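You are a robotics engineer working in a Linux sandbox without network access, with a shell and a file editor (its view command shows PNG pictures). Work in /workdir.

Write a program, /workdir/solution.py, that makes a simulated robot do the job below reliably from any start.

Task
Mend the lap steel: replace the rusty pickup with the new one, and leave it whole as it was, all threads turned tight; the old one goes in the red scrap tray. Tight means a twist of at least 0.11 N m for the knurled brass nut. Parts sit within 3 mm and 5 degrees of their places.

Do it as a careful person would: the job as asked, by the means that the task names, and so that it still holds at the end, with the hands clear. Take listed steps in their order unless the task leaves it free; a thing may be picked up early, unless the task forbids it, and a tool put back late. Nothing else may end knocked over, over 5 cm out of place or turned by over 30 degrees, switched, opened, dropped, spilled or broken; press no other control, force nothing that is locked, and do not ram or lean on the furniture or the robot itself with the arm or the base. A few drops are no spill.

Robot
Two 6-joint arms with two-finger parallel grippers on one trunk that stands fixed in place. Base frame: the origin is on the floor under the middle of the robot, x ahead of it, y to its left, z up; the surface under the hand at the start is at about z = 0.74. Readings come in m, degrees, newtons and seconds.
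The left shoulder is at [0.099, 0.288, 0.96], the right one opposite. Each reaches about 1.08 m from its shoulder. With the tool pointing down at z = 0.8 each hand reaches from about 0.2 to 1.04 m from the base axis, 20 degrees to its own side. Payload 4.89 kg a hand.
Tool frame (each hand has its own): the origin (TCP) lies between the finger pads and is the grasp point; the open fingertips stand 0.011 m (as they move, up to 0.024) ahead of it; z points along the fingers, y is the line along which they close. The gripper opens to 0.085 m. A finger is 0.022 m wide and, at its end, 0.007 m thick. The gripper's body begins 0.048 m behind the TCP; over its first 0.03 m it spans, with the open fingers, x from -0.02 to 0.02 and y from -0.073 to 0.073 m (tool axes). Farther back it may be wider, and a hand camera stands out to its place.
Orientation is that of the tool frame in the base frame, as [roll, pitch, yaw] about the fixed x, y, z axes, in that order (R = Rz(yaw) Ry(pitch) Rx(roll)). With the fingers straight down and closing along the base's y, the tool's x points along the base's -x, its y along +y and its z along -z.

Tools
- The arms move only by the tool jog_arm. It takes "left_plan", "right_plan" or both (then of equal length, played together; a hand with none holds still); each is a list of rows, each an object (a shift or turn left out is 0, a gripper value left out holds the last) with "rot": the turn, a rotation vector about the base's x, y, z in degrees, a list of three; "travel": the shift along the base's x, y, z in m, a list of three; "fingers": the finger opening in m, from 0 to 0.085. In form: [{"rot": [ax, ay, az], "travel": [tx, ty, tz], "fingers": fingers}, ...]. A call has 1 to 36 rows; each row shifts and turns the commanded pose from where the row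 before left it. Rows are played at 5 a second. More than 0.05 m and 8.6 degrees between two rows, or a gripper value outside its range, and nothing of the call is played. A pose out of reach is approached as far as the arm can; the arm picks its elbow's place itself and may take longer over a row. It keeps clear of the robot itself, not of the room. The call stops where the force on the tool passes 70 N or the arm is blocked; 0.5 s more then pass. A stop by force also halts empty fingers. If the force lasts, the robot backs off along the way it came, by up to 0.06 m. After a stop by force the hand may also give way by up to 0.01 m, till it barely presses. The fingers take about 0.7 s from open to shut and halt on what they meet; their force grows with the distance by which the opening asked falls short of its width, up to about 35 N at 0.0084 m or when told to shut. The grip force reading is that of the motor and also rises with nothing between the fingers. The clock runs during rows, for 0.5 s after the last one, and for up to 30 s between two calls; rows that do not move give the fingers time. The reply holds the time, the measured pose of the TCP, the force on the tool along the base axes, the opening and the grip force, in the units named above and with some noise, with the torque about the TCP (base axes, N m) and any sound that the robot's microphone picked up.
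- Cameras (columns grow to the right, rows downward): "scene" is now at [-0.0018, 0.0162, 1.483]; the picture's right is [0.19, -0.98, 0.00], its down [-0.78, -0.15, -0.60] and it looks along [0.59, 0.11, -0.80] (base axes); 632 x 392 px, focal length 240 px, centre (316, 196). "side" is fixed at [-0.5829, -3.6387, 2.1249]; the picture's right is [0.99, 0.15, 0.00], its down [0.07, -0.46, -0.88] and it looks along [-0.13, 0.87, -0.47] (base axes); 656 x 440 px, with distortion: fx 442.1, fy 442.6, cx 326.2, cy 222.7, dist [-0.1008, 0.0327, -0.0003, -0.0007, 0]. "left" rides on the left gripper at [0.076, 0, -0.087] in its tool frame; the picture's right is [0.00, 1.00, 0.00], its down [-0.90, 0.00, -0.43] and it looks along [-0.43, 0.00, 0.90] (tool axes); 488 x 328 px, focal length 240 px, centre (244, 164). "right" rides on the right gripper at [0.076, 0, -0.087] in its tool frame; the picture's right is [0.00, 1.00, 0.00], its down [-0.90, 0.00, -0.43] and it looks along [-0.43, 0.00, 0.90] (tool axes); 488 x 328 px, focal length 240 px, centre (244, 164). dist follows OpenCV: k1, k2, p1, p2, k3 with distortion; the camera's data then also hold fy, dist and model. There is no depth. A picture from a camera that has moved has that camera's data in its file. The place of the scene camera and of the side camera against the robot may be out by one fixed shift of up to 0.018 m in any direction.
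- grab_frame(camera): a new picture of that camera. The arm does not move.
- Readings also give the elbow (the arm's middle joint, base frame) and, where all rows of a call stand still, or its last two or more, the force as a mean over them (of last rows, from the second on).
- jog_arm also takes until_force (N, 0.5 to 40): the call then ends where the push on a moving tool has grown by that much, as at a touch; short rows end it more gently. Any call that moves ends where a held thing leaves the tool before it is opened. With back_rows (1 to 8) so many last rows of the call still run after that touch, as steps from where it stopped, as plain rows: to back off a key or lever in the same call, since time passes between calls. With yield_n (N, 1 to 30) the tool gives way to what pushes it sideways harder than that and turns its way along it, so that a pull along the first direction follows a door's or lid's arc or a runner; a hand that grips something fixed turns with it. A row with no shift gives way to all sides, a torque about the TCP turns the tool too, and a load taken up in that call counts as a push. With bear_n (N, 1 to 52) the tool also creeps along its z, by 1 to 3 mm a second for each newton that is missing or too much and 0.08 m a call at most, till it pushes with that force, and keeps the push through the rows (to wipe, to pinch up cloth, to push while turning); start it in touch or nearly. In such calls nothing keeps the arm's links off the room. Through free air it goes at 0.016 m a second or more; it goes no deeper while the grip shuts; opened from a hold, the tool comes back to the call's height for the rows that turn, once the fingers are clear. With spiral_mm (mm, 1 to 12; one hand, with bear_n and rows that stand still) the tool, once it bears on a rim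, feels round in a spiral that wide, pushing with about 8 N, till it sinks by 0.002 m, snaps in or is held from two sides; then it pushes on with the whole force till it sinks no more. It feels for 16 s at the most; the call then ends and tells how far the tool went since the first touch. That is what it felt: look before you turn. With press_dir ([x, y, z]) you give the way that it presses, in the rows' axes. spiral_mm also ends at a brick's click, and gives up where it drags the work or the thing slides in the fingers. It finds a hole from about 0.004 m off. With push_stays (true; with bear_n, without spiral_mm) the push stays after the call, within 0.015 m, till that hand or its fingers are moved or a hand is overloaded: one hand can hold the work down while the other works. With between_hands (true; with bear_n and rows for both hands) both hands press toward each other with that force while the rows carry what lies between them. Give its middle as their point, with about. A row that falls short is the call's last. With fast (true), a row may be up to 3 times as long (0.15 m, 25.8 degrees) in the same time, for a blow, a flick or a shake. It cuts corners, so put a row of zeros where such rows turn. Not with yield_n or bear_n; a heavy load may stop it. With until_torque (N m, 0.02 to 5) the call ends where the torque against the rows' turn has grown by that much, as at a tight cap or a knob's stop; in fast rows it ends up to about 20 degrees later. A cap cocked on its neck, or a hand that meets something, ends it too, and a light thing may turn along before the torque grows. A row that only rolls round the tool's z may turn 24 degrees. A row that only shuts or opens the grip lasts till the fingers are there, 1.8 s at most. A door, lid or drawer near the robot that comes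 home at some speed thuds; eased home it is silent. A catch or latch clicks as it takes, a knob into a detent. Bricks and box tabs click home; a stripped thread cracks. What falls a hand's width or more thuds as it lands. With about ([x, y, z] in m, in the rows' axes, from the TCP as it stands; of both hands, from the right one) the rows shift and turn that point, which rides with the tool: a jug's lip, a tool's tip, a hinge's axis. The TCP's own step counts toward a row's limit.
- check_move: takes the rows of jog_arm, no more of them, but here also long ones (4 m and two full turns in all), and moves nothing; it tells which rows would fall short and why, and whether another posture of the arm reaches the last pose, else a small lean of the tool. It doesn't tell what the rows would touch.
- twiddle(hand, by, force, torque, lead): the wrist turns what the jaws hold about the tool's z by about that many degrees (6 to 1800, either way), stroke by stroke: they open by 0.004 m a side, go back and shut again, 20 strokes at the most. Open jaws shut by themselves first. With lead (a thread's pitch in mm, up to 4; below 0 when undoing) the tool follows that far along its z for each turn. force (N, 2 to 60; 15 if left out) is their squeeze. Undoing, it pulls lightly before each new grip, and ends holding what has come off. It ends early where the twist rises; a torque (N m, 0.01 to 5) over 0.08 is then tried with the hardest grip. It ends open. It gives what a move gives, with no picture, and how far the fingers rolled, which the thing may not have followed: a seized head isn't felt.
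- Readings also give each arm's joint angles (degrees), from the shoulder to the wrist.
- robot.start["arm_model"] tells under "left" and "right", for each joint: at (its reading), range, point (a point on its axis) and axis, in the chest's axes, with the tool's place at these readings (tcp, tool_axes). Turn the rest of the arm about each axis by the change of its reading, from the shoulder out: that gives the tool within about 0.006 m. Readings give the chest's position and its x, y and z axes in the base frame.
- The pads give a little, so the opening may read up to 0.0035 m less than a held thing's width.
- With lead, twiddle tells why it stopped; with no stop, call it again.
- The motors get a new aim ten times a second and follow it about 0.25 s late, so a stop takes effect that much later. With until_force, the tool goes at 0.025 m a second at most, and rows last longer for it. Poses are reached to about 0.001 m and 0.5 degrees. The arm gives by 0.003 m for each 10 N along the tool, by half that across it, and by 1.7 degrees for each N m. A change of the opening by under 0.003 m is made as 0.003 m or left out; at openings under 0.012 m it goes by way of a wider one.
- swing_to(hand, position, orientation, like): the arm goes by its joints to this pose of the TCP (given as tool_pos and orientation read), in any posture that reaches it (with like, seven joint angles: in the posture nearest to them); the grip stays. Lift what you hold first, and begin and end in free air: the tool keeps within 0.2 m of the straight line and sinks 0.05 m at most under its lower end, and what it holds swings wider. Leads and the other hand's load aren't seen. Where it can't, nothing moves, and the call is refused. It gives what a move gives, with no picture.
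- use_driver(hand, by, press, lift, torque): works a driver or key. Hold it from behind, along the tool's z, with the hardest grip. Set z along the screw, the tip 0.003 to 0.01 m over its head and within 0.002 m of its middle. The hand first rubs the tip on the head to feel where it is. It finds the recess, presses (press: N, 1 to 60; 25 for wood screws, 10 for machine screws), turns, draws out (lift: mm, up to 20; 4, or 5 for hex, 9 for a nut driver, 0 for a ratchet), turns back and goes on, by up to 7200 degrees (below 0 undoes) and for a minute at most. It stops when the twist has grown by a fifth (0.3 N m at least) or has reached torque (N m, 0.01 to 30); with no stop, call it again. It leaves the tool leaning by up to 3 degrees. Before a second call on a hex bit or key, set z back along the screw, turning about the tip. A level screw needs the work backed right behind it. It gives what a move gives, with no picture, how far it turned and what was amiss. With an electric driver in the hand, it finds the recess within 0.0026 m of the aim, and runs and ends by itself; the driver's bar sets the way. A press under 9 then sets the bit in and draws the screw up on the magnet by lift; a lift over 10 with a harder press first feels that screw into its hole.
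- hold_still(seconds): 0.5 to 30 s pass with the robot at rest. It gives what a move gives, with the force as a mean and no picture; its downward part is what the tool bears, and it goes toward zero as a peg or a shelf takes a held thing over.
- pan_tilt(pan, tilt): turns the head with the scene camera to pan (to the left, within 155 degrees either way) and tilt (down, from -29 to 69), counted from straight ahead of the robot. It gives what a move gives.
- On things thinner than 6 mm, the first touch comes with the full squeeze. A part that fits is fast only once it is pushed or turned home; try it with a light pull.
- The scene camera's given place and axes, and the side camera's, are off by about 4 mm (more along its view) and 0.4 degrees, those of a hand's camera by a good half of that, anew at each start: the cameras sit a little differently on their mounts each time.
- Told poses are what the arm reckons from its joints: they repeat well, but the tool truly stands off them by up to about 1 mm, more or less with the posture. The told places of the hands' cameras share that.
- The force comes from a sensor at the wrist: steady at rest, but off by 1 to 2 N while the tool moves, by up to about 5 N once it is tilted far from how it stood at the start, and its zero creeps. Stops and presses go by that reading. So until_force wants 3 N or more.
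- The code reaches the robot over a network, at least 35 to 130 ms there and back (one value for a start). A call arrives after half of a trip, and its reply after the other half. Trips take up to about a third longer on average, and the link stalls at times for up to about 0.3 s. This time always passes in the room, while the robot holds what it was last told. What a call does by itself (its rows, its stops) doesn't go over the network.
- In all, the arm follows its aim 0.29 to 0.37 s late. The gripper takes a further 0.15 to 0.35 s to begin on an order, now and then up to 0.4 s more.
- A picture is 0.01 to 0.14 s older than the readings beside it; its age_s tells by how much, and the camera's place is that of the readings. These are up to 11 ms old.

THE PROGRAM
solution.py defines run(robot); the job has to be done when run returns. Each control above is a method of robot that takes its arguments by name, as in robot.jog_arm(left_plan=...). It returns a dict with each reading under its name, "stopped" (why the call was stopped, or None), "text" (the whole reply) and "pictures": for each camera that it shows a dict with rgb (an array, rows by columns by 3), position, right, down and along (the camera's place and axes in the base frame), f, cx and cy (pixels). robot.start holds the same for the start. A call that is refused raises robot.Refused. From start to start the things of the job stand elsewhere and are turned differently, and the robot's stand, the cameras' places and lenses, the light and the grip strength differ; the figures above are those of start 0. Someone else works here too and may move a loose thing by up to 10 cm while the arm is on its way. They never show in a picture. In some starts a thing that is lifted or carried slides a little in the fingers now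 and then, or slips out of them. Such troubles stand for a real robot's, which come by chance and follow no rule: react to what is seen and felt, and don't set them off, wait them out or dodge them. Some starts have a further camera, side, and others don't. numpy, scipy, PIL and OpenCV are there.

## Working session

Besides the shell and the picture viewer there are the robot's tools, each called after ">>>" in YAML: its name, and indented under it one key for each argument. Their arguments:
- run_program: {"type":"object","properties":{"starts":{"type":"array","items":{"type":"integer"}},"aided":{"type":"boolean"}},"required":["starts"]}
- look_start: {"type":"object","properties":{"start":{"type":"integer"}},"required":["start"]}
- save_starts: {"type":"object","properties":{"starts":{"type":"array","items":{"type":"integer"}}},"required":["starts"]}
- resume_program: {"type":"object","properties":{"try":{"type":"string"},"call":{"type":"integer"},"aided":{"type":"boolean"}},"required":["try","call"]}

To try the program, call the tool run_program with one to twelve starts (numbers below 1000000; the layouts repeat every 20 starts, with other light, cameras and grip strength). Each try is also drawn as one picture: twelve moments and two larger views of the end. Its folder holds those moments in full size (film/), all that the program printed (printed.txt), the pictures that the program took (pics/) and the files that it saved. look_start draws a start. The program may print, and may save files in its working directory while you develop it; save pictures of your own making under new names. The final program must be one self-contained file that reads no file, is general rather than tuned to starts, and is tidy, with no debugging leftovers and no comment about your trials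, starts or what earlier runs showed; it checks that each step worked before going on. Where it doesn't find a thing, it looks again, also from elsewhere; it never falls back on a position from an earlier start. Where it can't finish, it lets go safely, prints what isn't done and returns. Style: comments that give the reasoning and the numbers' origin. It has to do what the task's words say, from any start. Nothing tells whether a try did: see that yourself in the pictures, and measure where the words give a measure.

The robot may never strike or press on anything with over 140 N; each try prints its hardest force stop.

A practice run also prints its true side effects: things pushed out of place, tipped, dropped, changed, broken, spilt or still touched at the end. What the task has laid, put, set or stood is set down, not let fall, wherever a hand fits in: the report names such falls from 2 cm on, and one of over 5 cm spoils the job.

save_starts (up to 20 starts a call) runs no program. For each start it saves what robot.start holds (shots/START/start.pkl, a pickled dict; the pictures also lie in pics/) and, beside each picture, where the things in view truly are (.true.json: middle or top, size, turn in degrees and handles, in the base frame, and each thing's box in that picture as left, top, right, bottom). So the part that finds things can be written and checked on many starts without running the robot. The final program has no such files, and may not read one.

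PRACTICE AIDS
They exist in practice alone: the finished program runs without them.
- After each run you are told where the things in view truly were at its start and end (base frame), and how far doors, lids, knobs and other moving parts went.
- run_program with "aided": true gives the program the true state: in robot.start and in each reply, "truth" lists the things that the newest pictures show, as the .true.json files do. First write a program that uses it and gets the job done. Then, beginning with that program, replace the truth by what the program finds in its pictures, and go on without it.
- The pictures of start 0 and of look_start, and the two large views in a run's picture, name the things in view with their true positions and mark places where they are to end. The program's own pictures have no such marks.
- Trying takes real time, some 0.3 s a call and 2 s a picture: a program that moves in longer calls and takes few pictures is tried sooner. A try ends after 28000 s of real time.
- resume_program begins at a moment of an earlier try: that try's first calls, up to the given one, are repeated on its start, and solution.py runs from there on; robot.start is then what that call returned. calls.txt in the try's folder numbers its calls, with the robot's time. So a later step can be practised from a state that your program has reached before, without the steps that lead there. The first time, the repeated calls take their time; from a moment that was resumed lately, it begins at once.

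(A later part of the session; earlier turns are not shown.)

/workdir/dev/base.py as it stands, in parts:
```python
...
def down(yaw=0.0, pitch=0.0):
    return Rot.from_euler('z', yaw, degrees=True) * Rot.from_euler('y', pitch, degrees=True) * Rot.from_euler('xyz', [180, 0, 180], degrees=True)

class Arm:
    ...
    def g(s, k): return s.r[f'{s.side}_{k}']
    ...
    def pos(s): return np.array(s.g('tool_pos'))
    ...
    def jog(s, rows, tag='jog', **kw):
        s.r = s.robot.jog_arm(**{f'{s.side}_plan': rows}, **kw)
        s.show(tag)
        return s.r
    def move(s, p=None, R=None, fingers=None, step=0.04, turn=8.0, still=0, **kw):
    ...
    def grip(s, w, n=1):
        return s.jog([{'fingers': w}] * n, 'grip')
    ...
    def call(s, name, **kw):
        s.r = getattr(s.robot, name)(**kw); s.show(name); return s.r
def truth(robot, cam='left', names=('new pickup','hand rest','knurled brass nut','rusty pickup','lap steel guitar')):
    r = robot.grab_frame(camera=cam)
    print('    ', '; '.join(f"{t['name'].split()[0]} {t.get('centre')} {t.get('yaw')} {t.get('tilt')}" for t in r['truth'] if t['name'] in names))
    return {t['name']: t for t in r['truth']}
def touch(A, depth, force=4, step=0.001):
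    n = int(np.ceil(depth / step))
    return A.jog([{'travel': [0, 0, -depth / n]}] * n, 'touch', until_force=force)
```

View /workdir/view/a.png

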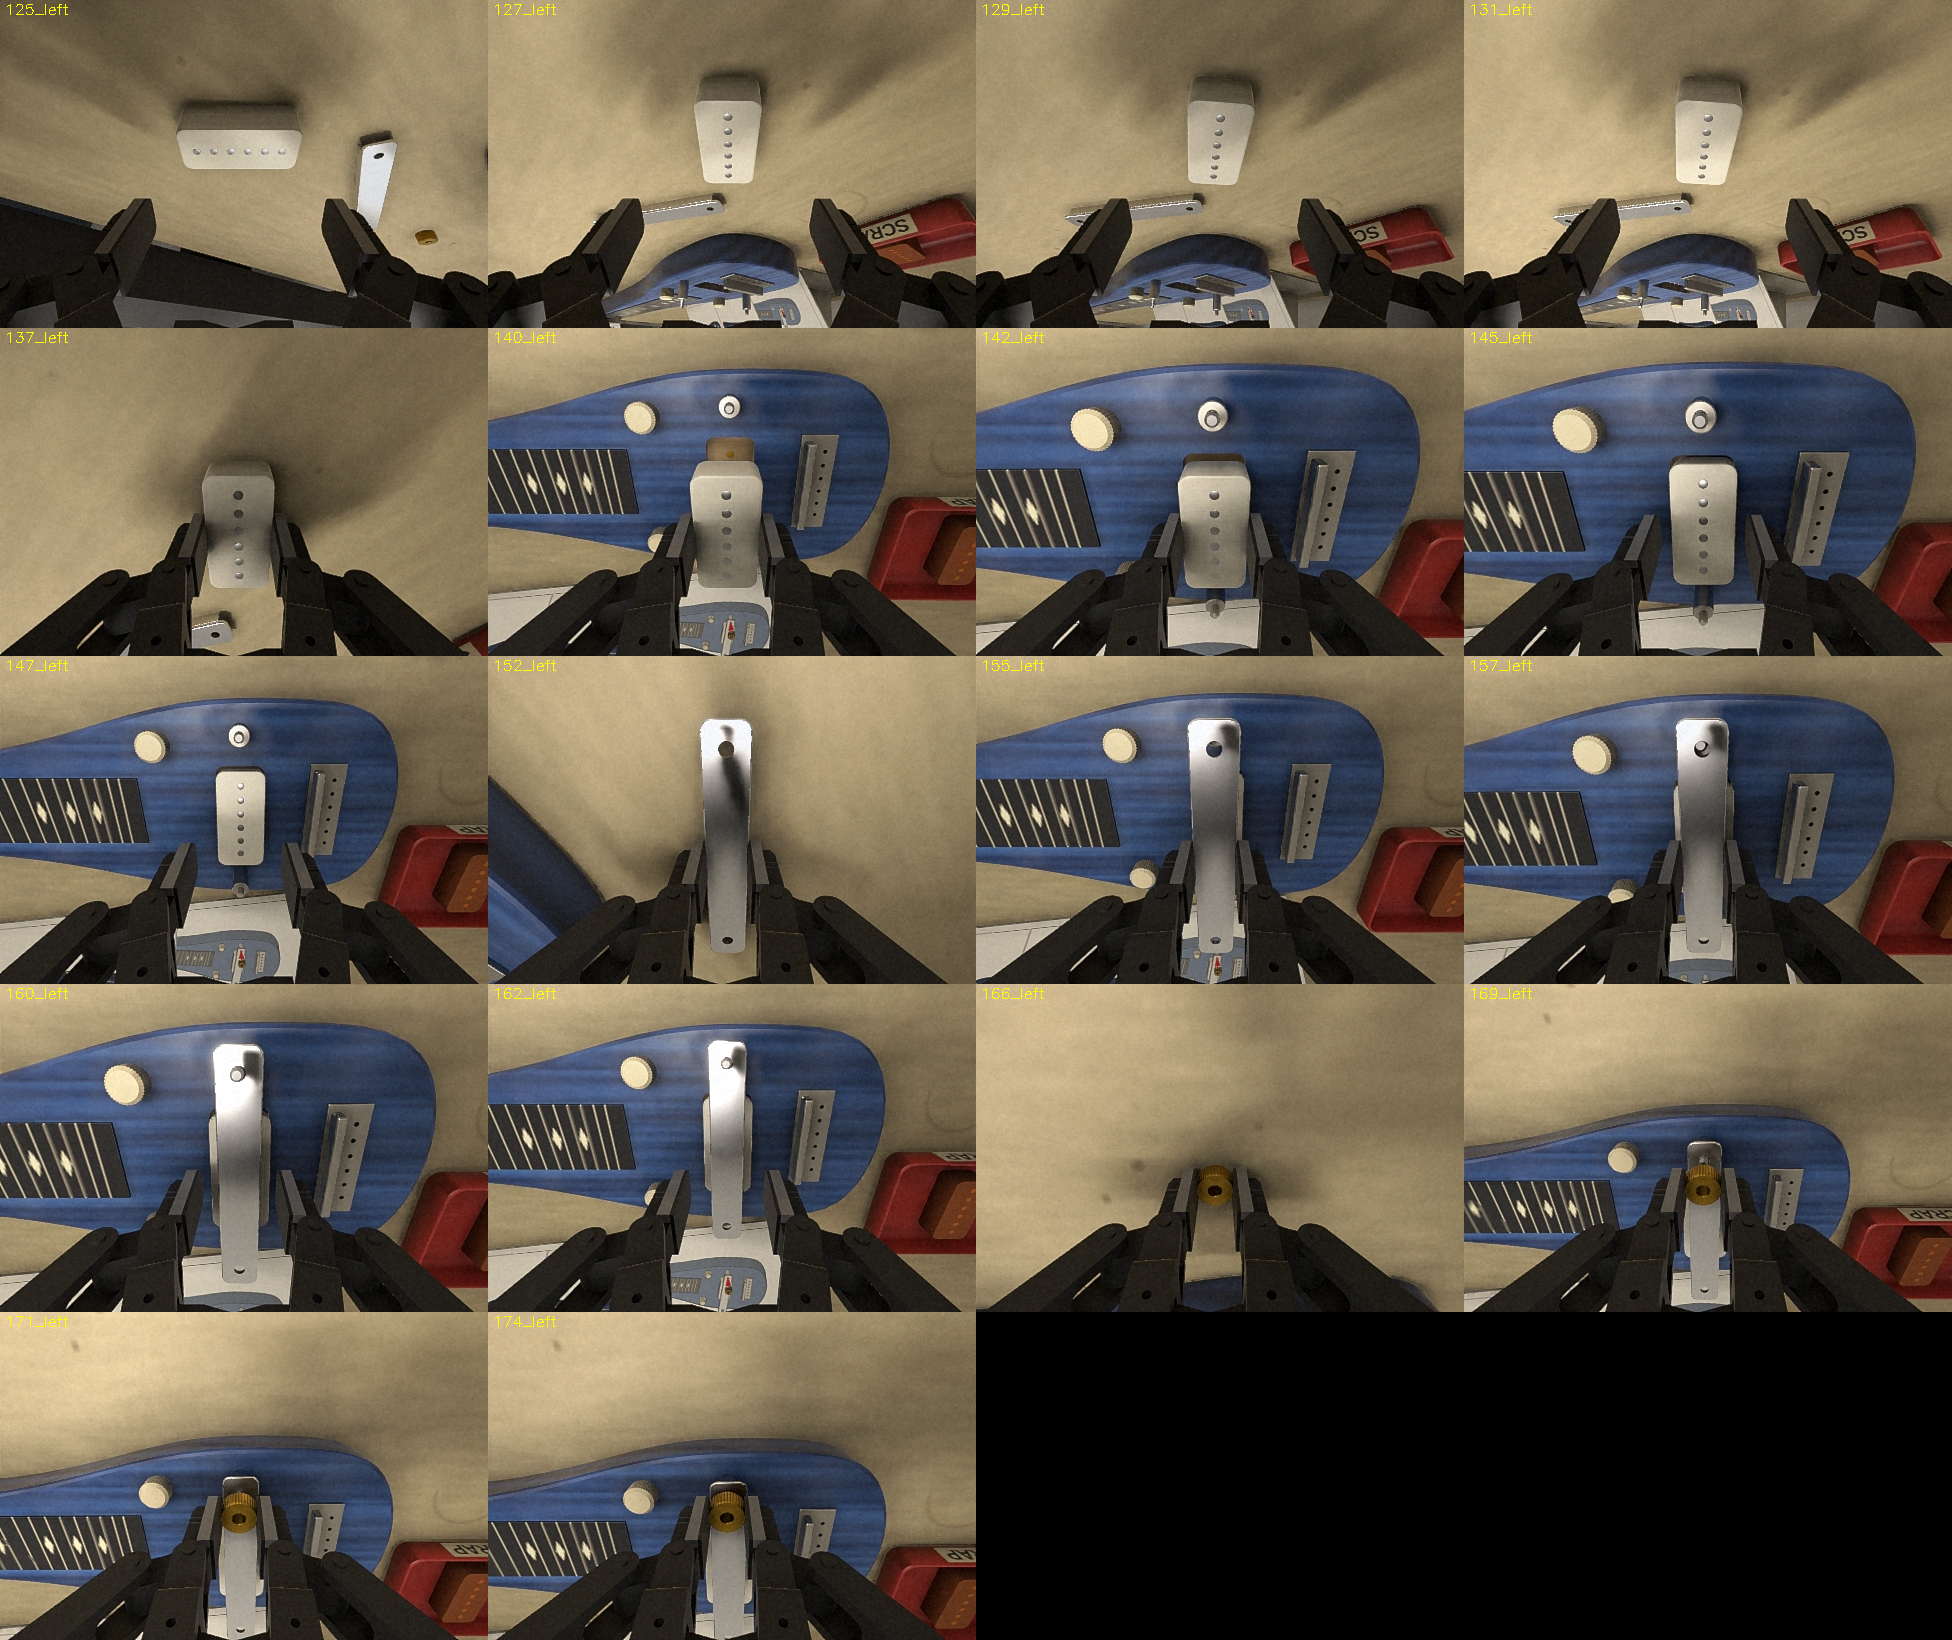

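```bash
cd /workdir && head -8 runs/007*/printed.txt | cut -c1-250; cat dev/base.py - > solution.py <<'EOF'
def run(robot):
    R = Arm(robot, 'right'); L = Arm(robot, 'left')
    R.move([0.45, -0.40, 1.06])
    L.show = lambda tag='': None
    cmd = L.pos.copy(); yaw = 0
    rng = np.random.default_rng(0)
    def go(p, a, still=0, n=None, **kw):
        nonlocal cmd, yaw
        d = np.array(p) - cmd
        n = n or max(1, int(np.ceil(max(np.linalg.norm(d) / 0.04, abs(a - yaw) / 8))))
        L.jog([{'travel': (d / n).tolist(), 'rot': [0, 0, (a - yaw) / n]}] * n + [{}] * still, **kw)
        cmd = np.array(p, float); yaw = a
        return np.r_[(L.pos - cmd) * 1000, (L.rot * down(a).inv()).as_rotvec(degrees=True)]
    np.set_printoptions(precision=2, suppress=True, linewidth=200)
    c = np.array([0.55, 0.05, 0.9])
    print(go(c, 0))
    for name, amp, ra, still, n, kw in [('big', 0.03, 10, 0, None, {}), ('big still', 0.03, 10, 3, None, {}), ('big norot', 0.03, 0, 0, None, {}), ('3mm', 0.003, 0, 0, None, {}), ('3mm still', 0.003, 0, 3, None, {}),
            ('3mm n10', 0.003, 0, 0, 10, {}), ('3mm force', 0.003, 0, 0, 5, dict(until_force=5)), ('.5mm', 0.0005, 0, 0, None, {}), ('.5mm rot', 0.0005, 0.5, 0, None, {}), ('.15mm', 0.00015, 0, 0, None, {}), ('3mm yield', 0.003, 0, 0, 5, dict(yield_n=3))]:
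        E = np.array([go(c + rng.uniform(-amp, amp, 3), rng.uniform(-ra, ra), still, n, **kw) for i in range(14)])[1:]
        print(name, 'mean', E.mean(0), 'sd', E.std(0), 'max', np.abs(E).max(0))
        if name in ('.5mm', '.15mm'): print(E[:, :3].T)
    for p in ([0.517, 0.05, 0.83], [0.32, 0.04, 0.78], [0.376, 0.308, 0.78], [0.3, 0.4, 0.78], [0.755, 0.325, 0.78], [0.5, -0.2, 0.78], [0.5, 0.42, 0.78]):
        go([p[0], p[1], 0.92], 0)
        print(p, L.g('joint angles'), [v for k, v in L.r.items() if 'allow' in k], L.g('elbow'))
        for s in (1, -1):
            r = robot.check_move(left_plan=[{'travel': [0, 0, p[2] - 0.92]}] + [{'rot': [0, 0, s * 15]}] * 12)
            print(r['text'][:330].replace('\n', ' | '))
    print(r)
EOF
```

```text
move t=335.0 p=[0.3986, 0.2726, 0.8094] o=[179.6, 24.8, 41.8] F=[-1.4, -0.1, -0.5] T=[-0.03, -0.19, 0.05] w=0.0853 g=0.1 []
move t=338.1 p=[0.3992, 0.2727, 0.8108] o=[-179.8, 25.3, 131.9] F=[-0.1, -1.2, 1.0] T=[0.19, 0.03, 0.07] w=0.0853 g=0.0 []
move t=339.2 p=[0.3989, 0.2728, 0.8103] o=[-179.8, 25.3, 136.8] F=[-0.4, -1.3, 1.4] T=[0.2, 0.0, 0.1] w=0.0853 g=0.1 ['left hand out of reach, approached as far as the arm can: ro']
move t=340.2 p=[0.399, 0.2728, 0.8104] o=[-179.8, 25.3, 136.8] F=[-0.5, -1.3, 1.1] T=[0.19, -0.03, 0.1] w=0.0853 g=0.1 ['left hand out of reach, approached as far as the arm can: ro']
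move t=343.3 p=[0.3987, 0.2726, 0.8106] o=[179.9, 0.0, -138.0] F=[0.1, -0.1, 0.0] T=[0.0, 0.01, 0.01] w=0.0853 g=0.0 []
move t=346.4 p=[0.3986, 0.2724, 0.8106] o=[179.9, 0.0, 132.1] F=[-0.3, -0.4, -0.1] T=[0.05, -0.04, 0.0] w=0.0551 g=0.0 []
move t=347.3 p=[0.3992, 0.2732, 0.7755] o=[-179.9, -0.2, 131.7] F=[0.2, 0.5, 0.3] T=[-0.07, 0.0, 0.02] w=0.0551 g=0.0 []
grip t=348.8 p=[0.3993, 0.2734, 0.7756] o=[180.0, -0.1, 131.8] F=[-0.2, -0.1, -0.1] T=[0.01, -0.03, 0.01] w=0.0341 g=34.6 []
```

>>> run_program:
  starts: [2]
  aided: true

```text
start 2: the program ran to its end; ended at 230 s after 177 calls; force stops 0; side effects: none; picture: runs/008_start2/film.png
truly, at the start (base frame, m): new pickup middle [0.463, 0.233, 0.751], turned -166.0 degrees; hand rest middle [0.625, 0.05, 0.796], turned -90.0 degrees; knurled brass nut middle [0.567, 0.05, 0.806], turned -90.0 degrees; rusty pickup middle [0.625, 0.05, 0.777], turned -90.0 degrees; scrap top [0.705, 0.275, 0.744], turned -90.0 degrees; lap steel guitar middle [0.625, -0.161, 0.774], turned -90.0 degrees; red scrap tray middle [0.705, 0.275, 0.754], turned -90.0 degrees; leaflet middle [0.886, -0.051, 0.873], turned -84.0 degrees
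truly, at the end (base frame, m): new pickup middle [0.463, 0.233, 0.751], turned -166.0 degrees; hand rest middle [0.625, 0.05, 0.796], turned -90.0 degrees; knurled brass nut middle [0.567, 0.05, 0.806], turned -90.0 degrees; rusty pickup middle [0.625, 0.05, 0.777], turned -90.0 degrees; scrap top [0.705, 0.275, 0.744], turned -90.0 degrees; red scrap tray middle [0.705, 0.275, 0.754], turned -90.0 degrees; yellow plug middle [0.511, -0.701, 0.746], turned -90.0 degrees
.051 m and 0.0 degrees; no clear posture reaches the last pose from here; it does with the tool turned by [11.0, -11.0, 0.0] degrees about the base axes)
[0.755, 0.325, 0.78] [-3.0, 33.0, 0.0, 80.2, 112.9, 90.0, -2.8] [[170.0, -170.0]] [0.2909, 0.4248, 1.317]
every row is in reach
left hand would fall short: row 13 (row 13: joint 6 at its end (1 is at the shoulder); short by 0.001 m and 8.0 degrees; no clear posture reaches the last pose from here; it does with the tool turned by [11.0, -11.0, 0.0] degrees about the base axes)
[0.5, -0.2, 0.78] [44.5, 40.8, 0.0, 66.9, 107.6, 90.0, 44.7] [[220.0, -130.0]] [0.253, 0.2201, 1.282]
left hand would fall short: row 10, 11, 12, 13 (row 10: joint 6 at its end (1 is at the shoulder); short by 0.001 m and 4.0 degrees; another posture of the arm reaches the last pose)
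every row is in reach
[0.5, 0.42, 0.78] [-17.7, -0.3, 0.0, 124.8, 124.4, 89.7, -17.6] [[150.0, -190.0]] [0.0601, 0.413, 1.3849]
every row is in reach
left hand would fall short: row 12, 13 (row 12: joint 6 at its end (1 is at the shoulder); short by 0.001 m and 7.0 degrees; another posture of the arm reaches the last pose)
{'stopped': None, 'text': 'left hand would fall short: row 12, 13 (row 12: joint 6 at its end (1 is at the shoulder); short by 0.001 m and 7.0 degrees; another posture of the arm reaches the last pose)', 'left hand would fall short': 'row 12, 13 (row 12: joint 6 at its end (1 is at the shoulder); short by 0.001 m and 7.0 degrees; another posture of the arm reaches the last pose)', 'truth': [{'name': 'new pickup', 'centre': [0.463, 0.233, 0.751], 'size': [0.034, 0.07, 0.022], 'yaw': -166.0, 'tilt': 0, 'foot_top_z': [0.74, 0.762]}, {'name': 'hand rest', 'centre': [0.625, 0.05, 0.796], 'size': [0.022, 0.14, 0.01], 'yaw': -90.0, 'tilt': 0, 'foot_top_z': [0.791, 0.801]}, {'name': 'knurled brass nut', 'centre': [0.567, 0.05, 0.806], 'size': [0.02, 0.019, 0.011], 'yaw': -90.0, 'tilt': 0, 'foot_top_z': [0.8, 0.811]}, {'name': 'rusty pickup', 'centre': [0.625, 0.05, 0.777], 'size': [0.034, 0.07, 0.022], 'yaw': -90.0, 'tilt': 0, 'foot_top_z': [0.766, 0.788]}, {'name': 'scrap', 'top': [0.705, 0.275, 0.744], 'size': [0.144, 0.104], 'yaw': -90.0}, {'name': 'red scrap tray', 'centre': [0.705, 0.275, 0.754], 'size': [0.15, 0.11, 0.028], 'yaw': -90.0, 'tilt': 0, 'foot_top_z': [0.74, 0.768]}, {'name': 'yellow plug', 'centre': [0.511, -0.701, 0.746], 'size': [0.013, 0.013, 0.068], 'yaw': -90.0, 'tilt': 90, 'foot_top_z': [0.74, 0.753]}], 'pictures': {}}
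```

```bash
cd /workdir && head -24 runs/008*/printed.txt | cut -c1-330
```

```text
move t=2.1 p=[0.4497, -0.3996, 1.0599] o=[179.8, 0.1, -180.0] F=[0.4, 0.5, 0.1] T=[-0.08, 0.07, 0.02] w=0.0852 g=0.0 []
[ 0.5 -0.7 -0.1  0.1  0.1 -0. ]
big mean [ 0.17  0.32  0.27 -0.15 -0.04  0.03] sd [0.29 0.29 0.26 0.09 0.1  0.13] max [0.59 0.78 0.62 0.3  0.21 0.26]
big still mean [ 0.31  0.47 -0.06 -0.12  0.07  0.08] sd [0.26 0.28 0.27 0.07 0.04 0.1 ] max [0.6  0.96 0.54 0.21 0.13 0.26]
big norot mean [ 0.66  0.7  -0.21 -0.08  0.09  0.2 ] sd [0.29 0.27 0.25 0.05 0.07 0.  ] max [1.24 1.24 0.76 0.2  0.2  0.2 ]
3mm mean [ 0.79  0.47 -0.15 -0.1   0.08  0.2 ] sd [0.27 0.18 0.28 0.   0.04 0.  ] max [1.16 0.76 0.64 0.1  0.1  0.2 ]
3mm still mean [ 0.82  0.68 -0.3  -0.1   0.1   0.2 ] sd [0.27 0.33 0.31 0.   0.   0.  ] max [1.32 1.18 0.71 0.1  0.1  0.2 ]
3mm n10 mean [ 0.94  0.11  1.07 -0.1   0.1   0.2 ] sd [0.56 0.47 0.75 0.   0.   0.  ] max [1.92 1.19 2.54 0.1  0.1  0.2 ]
3mm force mean [ 1.37 -0.88  1.61 -0.1   0.09  0.2 ] sd [0.32 0.36 0.25 0.   0.03 0.  ] max [1.9  1.56 2.12 0.1  0.1  0.2 ]
.5mm mean [ 1.32 -1.05  1.23 -0.1   0.1   0.2 ] sd [0.3  0.28 0.29 0.   0.   0.  ] max [1.83 1.64 1.63 0.1  0.1  0.2 ]
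[[ 1.25  1.6   1.48  1.83  1.72  0.72  1.17  1.12  1.59  1.01  1.24  1.2   1.17]
 [-0.99 -0.74 -0.69 -1.19 -1.17 -0.59 -0.93 -1.24 -1.32 -1.29 -0.99 -0.9  -1.64]
 [ 0.87  1.41  1.24  1.54  1.32  0.87  1.62  1.63  0.99  0.77  1.27  1.43  1.01]]
.5mm rot mean [ 1.07 -1.2   1.08 -0.1   0.1  -0.06] sd [0.2  0.28 0.32 0.   0.   0.11] max [1.52 1.62 1.44 0.1  0.1  0.19]
.15mm mean [ 1.16 -1.21  1.02 -0.1   0.1   0.2 ] sd [0.07 0.08 0.08 0.   0.   0.  ] max [1.26 1.34 1.18 0.1  0.1  0.2 ]
[[ 1.08  1.1   1.22  1.26  1.22  1.13  1.1   1.22  1.09  1.13  1.18  1.26  1.09]
 [-1.34 -1.25 -1.28 -1.22 -1.28 -1.2  -1.13 -1.2  -1.14 -1.09 -1.32 -1.12 -1.13]
 [ 0.97  1.18  1.    1.11  0.97  0.85  1.1   1.09  1.    1.07  1.02  0.95  0.95]]
3mm yield mean [ 1.6  -1.01  0.55 -0.1   0.1   0.2 ] sd [0.25 0.27 0.29 0.   0.   0.  ] max [2.08 1.56 1.09 0.1  0.1  0.2 ]
[0.517, 0.05, 0.83] [25.8, 18.8, 0.0, 101.9, 120.7, 89.9, 26.0] [[200.0, -150.0]] [0.1801, 0.354, 1.3619]
left hand would fall short: row 12, 13 (row 12: joint 6 at its end (1 is at the shoulder); short by 0.001 m and 16.0 degrees; another posture of the arm reaches the last pose)
every row is in reach
[0.32, 0.04, 0.78] [38.7, 2.6, 0.0, 122.0, 124.7, 90.0, 38.9] [[210.0, -130.0]] [0.0698, 0.4029, 1.385]
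left hand would fall short: row 11, 12, 13 (row 11: joint 6 at its end (1 is at the shoulder); short by 0.001 m and 14.0 degrees; another posture of the arm reaches the last pose)
```

```bash
cd /workdir && cat dev/base.py - > solution.py <<'EOF'
def run(robot):
    R = Arm(robot, 'right'); L = Arm(robot, 'left')
    R.move([0.45, -0.40, 1.06])
    L.show = lambda tag='': None
    L.move([0.55, 0.05, 0.95])
    cmd = L.pos.copy(); yaw = 0
    rng = np.random.default_rng(0)
    np.set_printoptions(precision=1, suppress=True, linewidth=200, floatmode='fixed')
    def go(steps, **kw):
        nonlocal cmd
        p0 = L.pos
        L.jog([{'travel': (np.array(s) / 1000).tolist()} for s in steps], **kw)
        cmd = cmd + np.sum(steps, 0) / 1000
        print(np.sum(steps, 0), len(steps), list(kw), 'went', (L.pos - p0) * 1000, 'err', (L.pos - cmd) * 1000)
    for i in range(8): go([[0.2, 0, 0]])
    for i in range(8): go([[-0.2, 0, 0]])
    for i in range(3): go([[3, 0, 0]]); go([[-3, 0, 0]])
    for i in range(2): go([[0, 3, 0]]); go([[0, -3, 0]])
    for i in range(3): go([[0, 0, 3]]); go([[0, 0, -3]])
    for i in range(2): go([[0, 0, 20]]); go([[0, 0, -20]])
    for i in range(8): go([[0, 0, -1]])
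    for i in range(6): go([[0, 0, -1]] * 3, until_force=5)
    for i in range(4): go([[0, 0, -1]] * 3, yield_n=5)
    for i in range(10):
        L.jog([{'rot': [0, 0, 0.15]}]); print(L.g('orientation'), L.g('joint angles'), (L.pos - cmd) * 1000)
EOF
```

```text
(no output)
```

>>> run_program:
  starts: [2]
  aided: true

```text
start 2: the program ran to its end; ended at 66 s after 66 calls; force stops 0; side effects: none; picture: runs/009_start2/film.png
truly, at the start (base frame, m): new pickup middle [0.463, 0.233, 0.751], turned -166.0 degrees; hand rest middle [0.625, 0.05, 0.796], turned -90.0 degrees; knurled brass nut middle [0.567, 0.05, 0.806], turned -90.0 degrees; rusty pickup middle [0.625, 0.05, 0.777], turned -90.0 degrees; scrap top [0.705, 0.275, 0.744], turned -90.0 degrees; lap steel guitar middle [0.625, -0.161, 0.774], turned -90.0 degrees; red scrap tray middle [0.705, 0.275, 0.754], turned -90.0 degrees; leaflet middle [0.886, -0.051, 0.873], turned -84.0 degrees
truly, at the end (base frame, m): new pickup middle [0.463, 0.233, 0.751], turned -166.0 degrees; hand rest middle [0.625, 0.05, 0.796], turned -90.0 degrees; knurled brass nut middle [0.567, 0.05, 0.806], turned -90.0 degrees; rusty pickup middle [0.625, 0.05, 0.777], turned -90.0 degrees; scrap top [0.705, 0.275, 0.744], turned -90.0 degrees; lap steel guitar middle [0.625, -0.161, 0.774], turned -90.0 degrees; red scrap tray middle [0.705, 0.275, 0.754], turned -90.0 degrees; leaflet middle [0.886, -0.051, 0.873], turned -84.0 degrees; yellow plug middle [0.511, -0.701, 0.746], turned -90.0 degrees
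] went [ 0.1 -0.1 -3.0] err [ 0.1  0.9 -0.3]
[0 0 3] 1 [] went [0.1 0.1 2.9] err [ 0.2  1.0 -0.4]
[ 0  0 -3] 1 [] went [ 0.0  0.0 -3.4] err [ 0.2  1.0 -0.8]
[0 0 3] 1 [] went [-0.2 -0.1  3.5] err [ 0.0  0.9 -0.3]
[ 0  0 -3] 1 [] went [ 0.1  0.0 -3.1] err [ 0.1  0.9 -0.4]
[ 0  0 20] 1 [] went [-0.1  0.2 20.5] err [0.0 1.1 0.1]
[  0   0 -20] 1 [] went [  0.0  -0.2 -20.4] err [ 0.0  0.9 -0.3]
[ 0  0 20] 1 [] went [-0.1  0.0 20.5] err [-0.1  0.9  0.2]
[  0   0 -20] 1 [] went [  0.2   0.1 -20.6] err [ 0.1  1.0 -0.4]
[ 0  0 -1] 1 [] went [ 0.0  0.1 -0.8] err [ 0.1  1.1 -0.2]
[ 0  0 -1] 1 [] went [-0.2 -0.3 -1.1] err [-0.1  0.8 -0.3]
[ 0  0 -1] 1 [] went [ 0.2 -0.1 -1.1] err [ 0.1  0.7 -0.4]
[ 0  0 -1] 1 [] went [ 0.1  0.2 -0.9] err [ 0.2  0.9 -0.3]
[ 0  0 -1] 1 [] went [-0.2  0.0 -1.0] err [ 0.0  0.9 -0.3]
[ 0  0 -1] 1 [] went [ 0.2 -0.1 -1.0] err [ 0.2  0.8 -0.3]
[ 0  0 -1] 1 [] went [ 0.0 -0.1 -1.1] err [ 0.2  0.7 -0.4]
[ 0  0 -1] 1 [] went [ 0.0  0.1 -1.0] err [ 0.2  0.8 -0.4]
[ 0  0 -3] 3 ['until_force'] went [-0.2  0.1 -2.9] err [ 0.0  0.9 -0.3]
[ 0  0 -3] 3 ['until_force'] went [ 0.1  0.1 -2.7] err [0.1 1.0 0.0]
[ 0  0 -3] 3 ['until_force'] went [-0.2  0.0 -3.1] err [-0.1  1.0 -0.1]
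[ 0  0 -3] 3 ['until_force'] went [ 0.3 -0.3 -3.1] err [ 0.2  0.7 -0.2]
[ 0  0 -3] 3 ['until_force'] went [-0.2  0.3 -3.2] err [ 0.0  1.0 -0.4]
[ 0  0 -3] 3 ['until_force'] went [ 0.1 -0.1 -2.6] err [0.1 0.9 0.0]
[ 0  0 -3] 3 ['yield_n'] went [ 0.1 -0.1 -3.2] err [ 0.2  0.8 -0.2]
[ 0  0 -3] 3 ['yield_n'] went [-0.1 -0.2 -2.9] err [ 0.1  0.6 -0.1]
[ 0  0 -3] 3 ['yield_n'] went [ 0.2  0.3 -3.1] err [ 0.3  0.9 -0.2]
[ 0  0 -3] 3 ['yield_n'] went [-0.1  0.0 -3.1] err [ 0.2  0.9 -0.3]
[180.0, 0.0, -179.9] [24.4, 22.4, 0.0, 98.1, 120.5, 90.0, 24.5] [ 0.2  0.9 -0.3]
[180.0, 0.0, -179.9] [24.4, 22.4, 0.0, 98.1, 120.5, 90.0, 24.5] [ 0.2  0.9 -0.3]
[-180.0, 0.0, -179.4] [24.4, 22.4, 0.0, 98.1, 120.5, 90.0, 25.0] [ 0.2  0.9 -0.3]
[-180.0, 0.0, -179.5] [24.4, 22.4, 0.0, 98.1, 120.5, 90.0, 25.0] [ 0.2  0.9 -0.3]
[-180.0, 0.0, -179.5] [24.4, 22.4, 0.0, 98.1, 120.5, 90.0, 25.0] [ 0.2  0.9 -0.3]
[180.0, 0.0, -178.9] [24.4, 22.4, 0.0, 98.1, 120.5, 90.0, 25.5] [ 0.2  0.9 -0.3]
[180.0, 0.0, -178.9] [24.4, 22.4, 0.0, 98.1, 120.5, 90.0, 25.5] [ 0.2  0.9 -0.3]
[180.0, 0.0, -178.9] [24.4, 22.4, 0.0, 98.1, 120.5, 90.0, 25.5] [ 0.2  0.9 -0.3]
[180.0, 0.0, -178.4] [24.4, 22.4, 0.0, 98.1, 120.5, 90.0, 26.0] [ 0.2  0.9 -0.2]
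[180.0, 0.0, -178.4] [24.4, 22.4, 0.0, 98.1, 120.5, 90.0, 26.0] [ 0.2  0.9 -0.3]
```

```bash
cd /workdir && head -40 runs/009*/printed.txt | cut -c1-130
```

```text
move t=2.1 p=[0.4499, -0.4001, 1.0601] o=[179.8, 0.1, -180.0] F=[0.5, 0.4, -0.2] T=[-0.06, 0.08, 0.01] w=0.0852 g=0.0 []
[0.2 0.0 0.0] 1 [] went [-0.1  0.5  0.0] err [-0.3  0.5  0.0]
[0.2 0.0 0.0] 1 [] went [ 0.9  0.3 -0.2] err [ 0.4  0.8 -0.2]
[0.2 0.0 0.0] 1 [] went [0.0 0.0 0.1] err [ 0.2  0.8 -0.1]
[0.2 0.0 0.0] 1 [] went [0.0 0.0 0.0] err [ 0.0  0.8 -0.1]
[0.2 0.0 0.0] 1 [] went [0.0 0.0 0.0] err [-0.2  0.8 -0.1]
[0.2 0.0 0.0] 1 [] went [0.0 0.0 0.0] err [-0.4  0.8 -0.1]
[0.2 0.0 0.0] 1 [] went [ 1.2  0.4 -0.1] err [ 0.6  1.2 -0.2]
[0.2 0.0 0.0] 1 [] went [ 0.0 -0.1  0.1] err [ 0.4  1.1 -0.1]
[-0.2  0.0  0.0] 1 [] went [0.0 0.0 0.0] err [ 0.6  1.1 -0.1]
[-0.2  0.0  0.0] 1 [] went [0.0 0.0 0.0] err [ 0.8  1.1 -0.1]
[-0.2  0.0  0.0] 1 [] went [-1.1 -0.3  0.1] err [-0.1  0.8  0.0]
[-0.2  0.0  0.0] 1 [] went [0.0 0.0 0.0] err [0.1 0.8 0.0]
[-0.2  0.0  0.0] 1 [] went [0.0 0.0 0.0] err [0.3 0.8 0.0]
[-0.2  0.0  0.0] 1 [] went [0.0 0.0 0.0] err [0.5 0.8 0.0]
[-0.2  0.0  0.0] 1 [] went [0.0 0.0 0.0] err [0.7 0.8 0.0]
[-0.2  0.0  0.0] 1 [] went [0.0 0.0 0.0] err [0.9 0.8 0.0]
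[3 0 0] 1 [] went [ 1.8  0.3 -0.1] err [-0.3  1.1 -0.1]
[-3  0  0] 1 [] went [-2.9 -0.3 -0.3] err [-0.2  0.8 -0.4]
[3 0 0] 1 [] went [3.2 0.4 0.2] err [ 0.0  1.2 -0.2]
[-3  0  0] 1 [] went [-3.3 -0.4 -0.1] err [-0.3  0.8 -0.3]
[3 0 0] 1 [] went [3.0 0.3 0.1] err [-0.3  1.1 -0.2]
[-3  0  0] 1 [] went [-2.5  0.1 -0.2] err [ 0.2  1.2 -0.4]
[0 3 0] 1 [] went [-0.4  2.7  0.0] err [-0.2  0.9 -0.4]
[ 0 -3  0] 1 [] went [ 0.5 -2.9 -0.1] err [ 0.3  1.0 -0.5]
[0 3 0] 1 [] went [-0.6  3.0  0.1] err [-0.3  1.0 -0.4]
[ 0 -3  0] 1 [] went [ 0.5 -3.0 -0.2] err [ 0.2  1.0 -0.6]
[0 0 3] 1 [] went [-0.2  0.0  3.3] err [ 0.0  1.0 -0.3]
[ 0  0 -3] 1 [] went [ 0.1 -0.1 -3.0] err [ 0.1  0.9 -0.3]
[0 0 3] 1 [] went [0.1 0.1 2.9] err [ 0.2  1.0 -0.4]
[ 0  0 -3] 1 [] went [ 0.0  0.0 -3.4] err [ 0.2  1.0 -0.8]
[0 0 3] 1 [] went [-0.2 -0.1  3.5] err [ 0.0  0.9 -0.3]
[ 0  0 -3] 1 [] went [ 0.1  0.0 -3.1] err [ 0.1  0.9 -0.4]
[ 0  0 20] 1 [] went [-0.1  0.2 20.5] err [0.0 1.1 0.1]
[  0   0 -20] 1 [] went [  0.0  -0.2 -20.4] err [ 0.0  0.9 -0.3]
[ 0  0 20] 1 [] went [-0.1  0.0 20.5] err [-0.1  0.9  0.2]
[  0   0 -20] 1 [] went [  0.2   0.1 -20.6] err [ 0.1  1.0 -0.4]
[ 0  0 -1] 1 [] went [ 0.0  0.1 -0.8] err [ 0.1  1.1 -0.2]
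[ 0  0 -1] 1 [] went [-0.2 -0.3 -1.1] err [-0.1  0.8 -0.3]
[ 0  0 -1] 1 [] went [ 0.2 -0.1 -1.1] err [ 0.1  0.7 -0.4]
```

```bash
cd /workdir && grep -n '353.6' runs/007*/calls.txt; sed -i "s/e\[:60\]/e[:(20 if e.startswith('stopped in row') and 'changed by' in e else 250)]/" dev/base.py; cat dev/base.py - > solution.py <<'EOF'
def run(robot):
    L = Arm(robot, 'left')
    touch(L, 0.02, 4)
    L.jog([{}] * 5, 'spiral', bear_n=6, spiral_mm=3); truth(robot)
    L.jog([{'travel': [0, 0, 0.003]}])
    for ax in (0, 1):
        for s in (1, -1):
            d = np.zeros(3); d[ax] = s * 0.001
            for k in range(2): L.jog([{'travel': d.tolist()}, {}, {}], f'push{ax}{s}')
            L.jog([{'travel': (-2 * d).tolist()}, {}, {}], 'back')
    truth(robot)
    L.jog([{'travel': [0, 0, 0.003]}] * 4)
    L.jog([{'travel': [-0.002, 0.002, 0.0]}])
    touch(L, 0.02, 4)
    L.jog([{}] * 5, 'spiral', bear_n=6, spiral_mm=4); truth(robot)
    L.grip(0.046); truth(robot)
EOF
```

```text
120:120 353.6 s jog_arm
```

>>> resume_program:
  try: "007_start0"
  call: 120
  aided: true

```text
start 0: the program ran to its end; ended at 387 s after 24 calls; force stops 0; side effects: none; picture: runs/010_start0/film.png
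truly, at the start (base frame, m): new pickup middle [0.399, 0.273, 0.751], turned 42.0 degrees; hand rest middle [0.575, 0.05, 0.796], turned -90.0 degrees; knurled brass nut middle [0.517, 0.05, 0.806], turned -90.0 degrees; rusty pickup middle [0.575, 0.05, 0.777], turned -90.0 degrees; scrap top [0.655, 0.275, 0.744], turned -90.0 degrees; red scrap tray middle [0.655, 0.275, 0.754], turned -90.0 degrees; lap steel guitar middle [0.575, -0.161, 0.774], turned -90.0 degrees; leaflet middle [0.805, -0.073, 0.873], turned -82.0 degrees
truly, at the end (base frame, m): new pickup middle [0.574, 0.05, 0.777], turned 90.0 degrees; hand rest middle [0.419, 0.14, 0.745], turned -30.0 degrees; knurled brass nut middle [0.419, 0.001, 0.745], turned -91.0 degrees; rusty pickup middle [0.655, 0.275, 0.755], turned -90.0 degrees; scrap top [0.655, 0.275, 0.744], turned -90.0 degrees; lap steel guitar middle [0.575, -0.161, 0.774], turned -90.0 degrees; red scrap tray middle [0.655, 0.275, 0.754], turned -90.0 degrees; leaflet middle [0.805, -0.073, 0.873], turned -82.0 degrees; yellow plug middle [0.461, -0.701, 0.746], turned -90.0 degrees
p=[0.5739, 0.049, 0.8047] o=[179.8, -0.1, -180.0] F=[0.0, -0.1, -1.4] T=[0.02, 0.01, 0.01] w=0.0341 g=34.8 []
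push0-1 t=368.4 p=[0.5733, 0.0491, 0.8044] o=[179.8, 0.0, -180.0] F=[2.2, 0.7, -1.2] T=[0.03, -0.02, 0.03] w=0.0341 g=35.0 []
back t=369.7 p=[0.5745, 0.0494, 0.805] o=[179.8, -0.1, -180.0] F=[0.0, 0.1, -1.5] T=[0.0, 0.0, 0.01] w=0.0341 g=34.6 []
push11 t=371.0 p=[0.5742, 0.0504, 0.8046] o=[179.8, -0.1, -180.0] F=[0.2, -0.3, -1.2] T=[0.0, 0.03, 0.02] w=0.0341 g=35.0 []
push11 t=372.2 p=[0.5747, 0.0506, 0.8045] o=[-180.0, -0.2, -179.9] F=[-1.4, -3.3, -0.8] T=[-0.05, -0.03, 0.07] w=0.0341 g=35.5 []
back t=373.5 p=[0.5747, 0.0495, 0.8051] o=[179.8, -0.1, -180.0] F=[-0.3, 0.1, -1.2] T=[-0.03, 0.01, 0.03] w=0.0341 g=34.9 []
push1-1 t=374.8 p=[0.5748, 0.0491, 0.8048] o=[179.7, -0.2, -179.9] F=[-0.9, 2.6, -0.7] T=[0.05, 0.01, 0.06] w=0.0341 g=34.4 []
push1-1 t=376.1 p=[0.5746, 0.0488, 0.8047] o=[179.4, -0.2, -179.9] F=[-1.9, 5.6, 0.5] T=[0.21, 0.04, 0.04] w=0.0341 g=34.9 []
back t=377.4 p=[0.5746, 0.049, 0.8045] o=[179.8, -0.1, -179.9] F=[-0.1, 1.0, -0.9] T=[0.04, 0.02, 0.06] w=0.0341 g=35.1 []
     new [0.575, 0.049, 0.78] 90.0 0; hand [0.419, 0.14, 0.745] -30.0 0; knurled [0.419, 0.001, 0.745] -91.0 0; rusty [0.655, 0.275, 0.755] -90.0 0; lap [0.575, -0.161, 0.774] -90.0 0
jog t=378.9 p=[0.5744, 0.0491, 0.8167] o=[179.8, -0.1, 180.0] F=[-0.1, 0.0, -1.5] T=[-0.01, -0.04, -0.01] w=0.0341 g=34.9 []
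jog t=379.8 p=[0.5731, 0.051, 0.8173] o=[179.8, -0.1, 180.0] F=[-0.2, -0.3, -1.4] T=[0.06, -0.03, 0.0] w=0.0341 g=34.8 []
touch t=382.3 p=[0.5732, 0.0504, 0.811] o=[179.8, -0.2, 180.0] F=[0.1, -0.4, 0.7] T=[-0.04, -0.02, 0.04] w=0.0341 g=34.9 ['stopped in row 10 (l']
spiral t=385.5 p=[0.5735, 0.0502, 0.8017] o=[180.0, 0.0, 179.9] F=[0.0, 0.1, 0.6] T=[-0.02, 0.01, 0.04] w=0.0341 g=35.0 ['the left tool went since the first touch: [0.0002, -0.0003, -0.0092]', 'stopped in row 5 (left hand): it sank and bears again, or is held from two sides; the commanded pose is now the measured one']
     new [0.574, 0.05, 0.777] 90.0 0; hand [0.419, 0.14, 0.745] -30.0 0; knurled [0.419, 0.001, 0.745] -91.0 0; rusty [0.655, 0.275, 0.755] -90.0 0; lap [0.575, -0.161, 0.774] -90.0 0
grip t=386.8 p=[0.5734, 0.0502, 0.8017] o=[180.0, 0.0, 179.9] F=[-0.2, 0.2, 0.4] T=[-0.03, -0.03, 0.03] w=0.0463 g=0.1 []
     new [0.574, 0.05, 0.777] 90.0 0; hand [0.419, 0.14, 0.745] -30.0 0; knurled [0.419, 0.001, 0.745] -91.0 0; rusty [0.655, 0.275, 0.755] -90.0 0; lap [0.575, -0.161, 0.774] -90.0 0
```

```bash
cd /workdir && head -8 runs/010*/printed.txt | cut -c1-260; cat dev/base.py - > solution.py <<'EOF'
def run(robot):
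    L = Arm(robot, 'left')
    show = L.show
    L.show = lambda tag='': show(tag) if tag != 'move' else None
    T = lambda: truth(robot, names=('hand rest', 'knurled brass nut'))
    L.move([0.5755, 0.05, 0.86], down()); T()
    L.move([0.42, 0.14, 0.86], down(60))
    L.move([0.42, 0.14, 0.7665], down(60), fingers=0.04)
    L.grip(0.0); T()
    L.move([0.42, 0.14, 0.85])
    L.move([0.577, 0.051, 0.85], down()); T()
    L.move([0.577, 0.051, 0.836], down()); T()
    touch(L, 0.022, 4); T()
    L.jog([{}] * 5, 'spiral', bear_n=5, spiral_mm=4); T()
    for ax in (0, 1):
        for s in (1, -1):
            d = np.zeros(3); d[ax] = s * 0.001
            for k in range(2): L.jog([{'travel': d.tolist()}, {}, {}], f'push{ax}{s}')
            L.jog([{'travel': (-2 * d).tolist()}, {}, {}], 'move')
    L.grip(0.04); T()
    L.move([0.5755, 0.05, 0.86], down()); T()
    L.move([0.42, 0.0005, 0.86], down())
    L.move([0.42, 0.0005, 0.7675], down())
    L.grip(0.0)
    L.move([0.42, 0.0005, 0.85])
    L.move([0.517, 0.05, 0.85], down())
    L.move([0.517, 0.05, 0.84], down()); T()
    touch(L, 0.015, 4); T()
EOF
tail -1 runs/010*/calls.txt
```

```text
touch t=355.8 p=[0.5761, 0.0501, 0.8116] o=[-180.0, 0.3, 180.0] F=[-0.7, -0.1, 0.4] T=[0.0, -0.11, 0.02] w=0.0341 g=35.2 ['stopped in row 8 (le']
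spiral t=361.1 p=[0.5742, 0.0492, 0.8019] o=[179.8, -0.1, 180.0] F=[-0.4, 0.1, 1.1] T=[0.02, -0.03, 0.02] w=0.0341 g=34.7 ['the left tool went since the first touch: [-0.0017, -0.0009, -0.0096]', 'stopped in row 5 (left hand): it sank and bears again, or is he
     new [0.575, 0.049, 0.777] 90.0 0; hand [0.419, 0.14, 0.745] -30.0 0; knurled [0.419, 0.001, 0.745] -91.0 0; rusty [0.655, 0.275, 0.755] -90.0 0; lap [0.575, -0.161, 0.774] -90.0 0
jog t=362.0 p=[0.5746, 0.0491, 0.8046] o=[179.8, -0.1, 180.0] F=[-0.1, 0.0, -1.2] T=[0.02, 0.0, 0.01] w=0.0341 g=34.5 []
push01 t=363.3 p=[0.5747, 0.0491, 0.8046] o=[179.8, -0.3, 180.0] F=[-2.9, 0.2, -0.6] T=[-0.04, 0.07, 0.03] w=0.0341 g=34.8 []
push01 t=364.6 p=[0.5748, 0.0492, 0.8045] o=[179.8, -0.4, -180.0] F=[-5.6, -0.1, 0.2] T=[-0.03, 0.14, 0.03] w=0.0341 g=34.9 []
back t=365.9 p=[0.5746, 0.0492, 0.8045] o=[179.8, -0.1, -180.0] F=[-0.5, 0.0, -1.2] T=[0.0, 0.0, 0.02] w=0.0341 g=35.0 []
push0-1 t=367.1 p=[0.5739, 0.049, 0.8047] o=[179.8, -0.1, -180.0] F=[0.0, -0.1, -1.4] T=[0.02, 0.01, 0.01] w=0.0341 g=34.8 []
144 386.9 s grab_frame
```

>>> resume_program:
  try: "010_start0"
  call: 144
  aided: true

```text
start 0: the program ran to its end; ended at 434 s after 40 calls; force stops 0; side effects: ls nut is still touched; picture: runs/011_start0/film.png
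truly, at the start (base frame, m): new pickup middle [0.399, 0.273, 0.751], turned 42.0 degrees; hand rest middle [0.575, 0.05, 0.796], turned -90.0 degrees; knurled brass nut middle [0.517, 0.05, 0.806], turned -90.0 degrees; rusty pickup middle [0.575, 0.05, 0.777], turned -90.0 degrees; scrap top [0.655, 0.275, 0.744], turned -90.0 degrees; red scrap tray middle [0.655, 0.275, 0.754], turned -90.0 degrees; lap steel guitar middle [0.575, -0.161, 0.774], turned -90.0 degrees; leaflet middle [0.805, -0.073, 0.873], turned -82.0 degrees
truly, at the end (base frame, m): new pickup middle [0.574, 0.05, 0.777], turned 90.0 degrees; hand rest middle [0.574, 0.05, 0.796], turned -90.0 degrees; knurled brass nut middle [0.516, 0.05, 0.812], turned -90.0 degrees; rusty pickup middle [0.655, 0.275, 0.755], turned -90.0 degrees; scrap top [0.655, 0.275, 0.744], turned -90.0 degrees; lap steel guitar middle [0.575, -0.161, 0.774], turned -90.0 degrees; red scrap tray middle [0.655, 0.275, 0.754], turned -90.0 degrees; leaflet middle [0.805, -0.073, 0.873], turned -82.0 degrees; yellow plug middle [0.461, -0.701, 0.746], turned -90.0 degrees
0.745] -91.0 0
     hand [0.576, 0.051, 0.828] -90.0 0; knurled [0.419, 0.001, 0.745] -91.0 0
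     hand [0.577, 0.051, 0.814] -90.0 1; knurled [0.419, 0.001, 0.745] -91.0 0
touch t=400.8 p=[0.5778, 0.0508, 0.8261] o=[-179.9, -0.5, -179.9] F=[0.3, 0.0, 1.1] T=[0.0, 0.08, 0.02] w=0.0221 g=34.7 ['stopped in row 13 (l']
     hand [0.576, 0.051, 0.804] -90.0 1; knurled [0.419, 0.001, 0.745] -91.0 0
spiral t=405.5 p=[0.5757, 0.05, 0.8176] o=[-179.8, 0.8, -179.7] F=[0.1, 0.1, 0.1] T=[-0.04, 0.02, 0.02] w=0.0221 g=34.4 ['the left tool went since the first touch: [-0.0021, -0.0009, -0.0083]', 'stopped in row 5 (left hand): it sank and bears again, or is held from two sides; the commanded pose is now the measured one']
     hand [0.575, 0.05, 0.796] -90.0 0; knurled [0.419, 0.001, 0.745] -91.0 0
push01 t=406.8 p=[0.5757, 0.05, 0.8176] o=[-179.8, 0.8, -179.8] F=[-2.9, -0.1, 0.6] T=[-0.01, 0.01, 0.0] w=0.0221 g=34.7 []
push01 t=408.1 p=[0.5758, 0.0501, 0.8177] o=[-179.8, 0.7, -179.8] F=[-5.8, -0.4, 1.0] T=[0.0, 0.02, 0.0] w=0.0221 g=35.4 []
push0-1 t=410.7 p=[0.5746, 0.0499, 0.8176] o=[-179.8, 0.8, -179.7] F=[0.0, 0.3, 1.1] T=[0.02, 0.15, -0.01] w=0.0221 g=34.7 []
push0-1 t=412.0 p=[0.5744, 0.0499, 0.8176] o=[-179.8, 0.9, -179.7] F=[4.4, 0.1, -2.1] T=[0.0, 0.0, 0.01] w=0.0221 g=35.0 []
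push11 t=414.5 p=[0.5753, 0.0504, 0.8176] o=[-179.7, 0.8, -179.9] F=[0.7, -2.4, -0.4] T=[-0.06, 0.01, -0.08] w=0.0221 g=34.8 []
push11 t=415.8 p=[0.5754, 0.0504, 0.8176] o=[-179.6, 0.8, -179.9] F=[-1.9, -4.0, 0.3] T=[-0.02, -0.04, -0.07] w=0.0221 g=35.0 []
push1-1 t=418.4 p=[0.5756, 0.0495, 0.8177] o=[-179.8, 0.8, -179.7] F=[0.2, -0.2, -0.3] T=[0.02, -0.03, 0.01] w=0.0221 g=35.0 []
push1-1 t=419.6 p=[0.5758, 0.0492, 0.8177] o=[180.0, 0.8, -179.8] F=[-0.2, 2.4, 0.7] T=[0.1, 0.04, -0.01] w=0.0221 g=35.0 []
grip t=422.4 p=[0.5757, 0.0501, 0.8175] o=[-179.8, 0.8, -179.7] F=[-0.2, -0.1, 0.0] T=[0.0, -0.04, 0.01] w=0.0403 g=0.1 []
     hand [0.575, 0.05, 0.796] -90.0 0; knurled [0.419, 0.001, 0.745] -91.0 0
     hand [0.575, 0.05, 0.796] -90.0 0; knurled [0.419, 0.001, 0.745] -91.0 0
grip t=428.0 p=[0.4197, 0.0001, 0.7673] o=[-180.0, -0.3, 179.8] F=[0.1, 0.0, 0.5] T=[-0.01, 0.0, 0.0] w=0.02 g=34.6 []
     hand [0.575, 0.05, 0.796] -90.0 0; knurled [0.517, 0.05, 0.818] -90.0 0
touch t=433.6 p=[0.517, 0.0497, 0.8336] o=[180.0, 0.1, -179.9] F=[-0.1, 0.0, 0.0] T=[-0.03, -0.04, 0.0] w=0.02 g=35.0 ['stopped in row 8 (le']
     hand [0.574, 0.05, 0.796] -90.0 0; knurled [0.516, 0.05, 0.812] -90.0 0
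```

```bash
cd /workdir && cat dev/base.py - > solution.py <<'EOF'
def run(robot):
    L = Arm(robot, 'left')
    T = lambda: truth(robot, names=('hand rest', 'knurled brass nut'))
    L.jog([{'rot': [0, 0, 20]}] * 6, 'back', bear_n=3); T()
    for i in range(3):
        L.jog([{'rot': [0, 0, -20]}] * 5, 'turn', bear_n=3); T()
    L.jog([{'travel': [0, 0, 0.0005]}] * 8, 'pull', until_force=6); T()
    L.jog([{}] * 3)
    for i in range(4):
        r = L.call('twiddle', hand='left', by=1800, force=20, torque=0.15, lead=1.0); T()
        if r['stopped']: break
    print(r['text'][-400:])
EOF
tail -1 runs/011*/calls.txt
```

```text
184 433.6 s grab_frame
```

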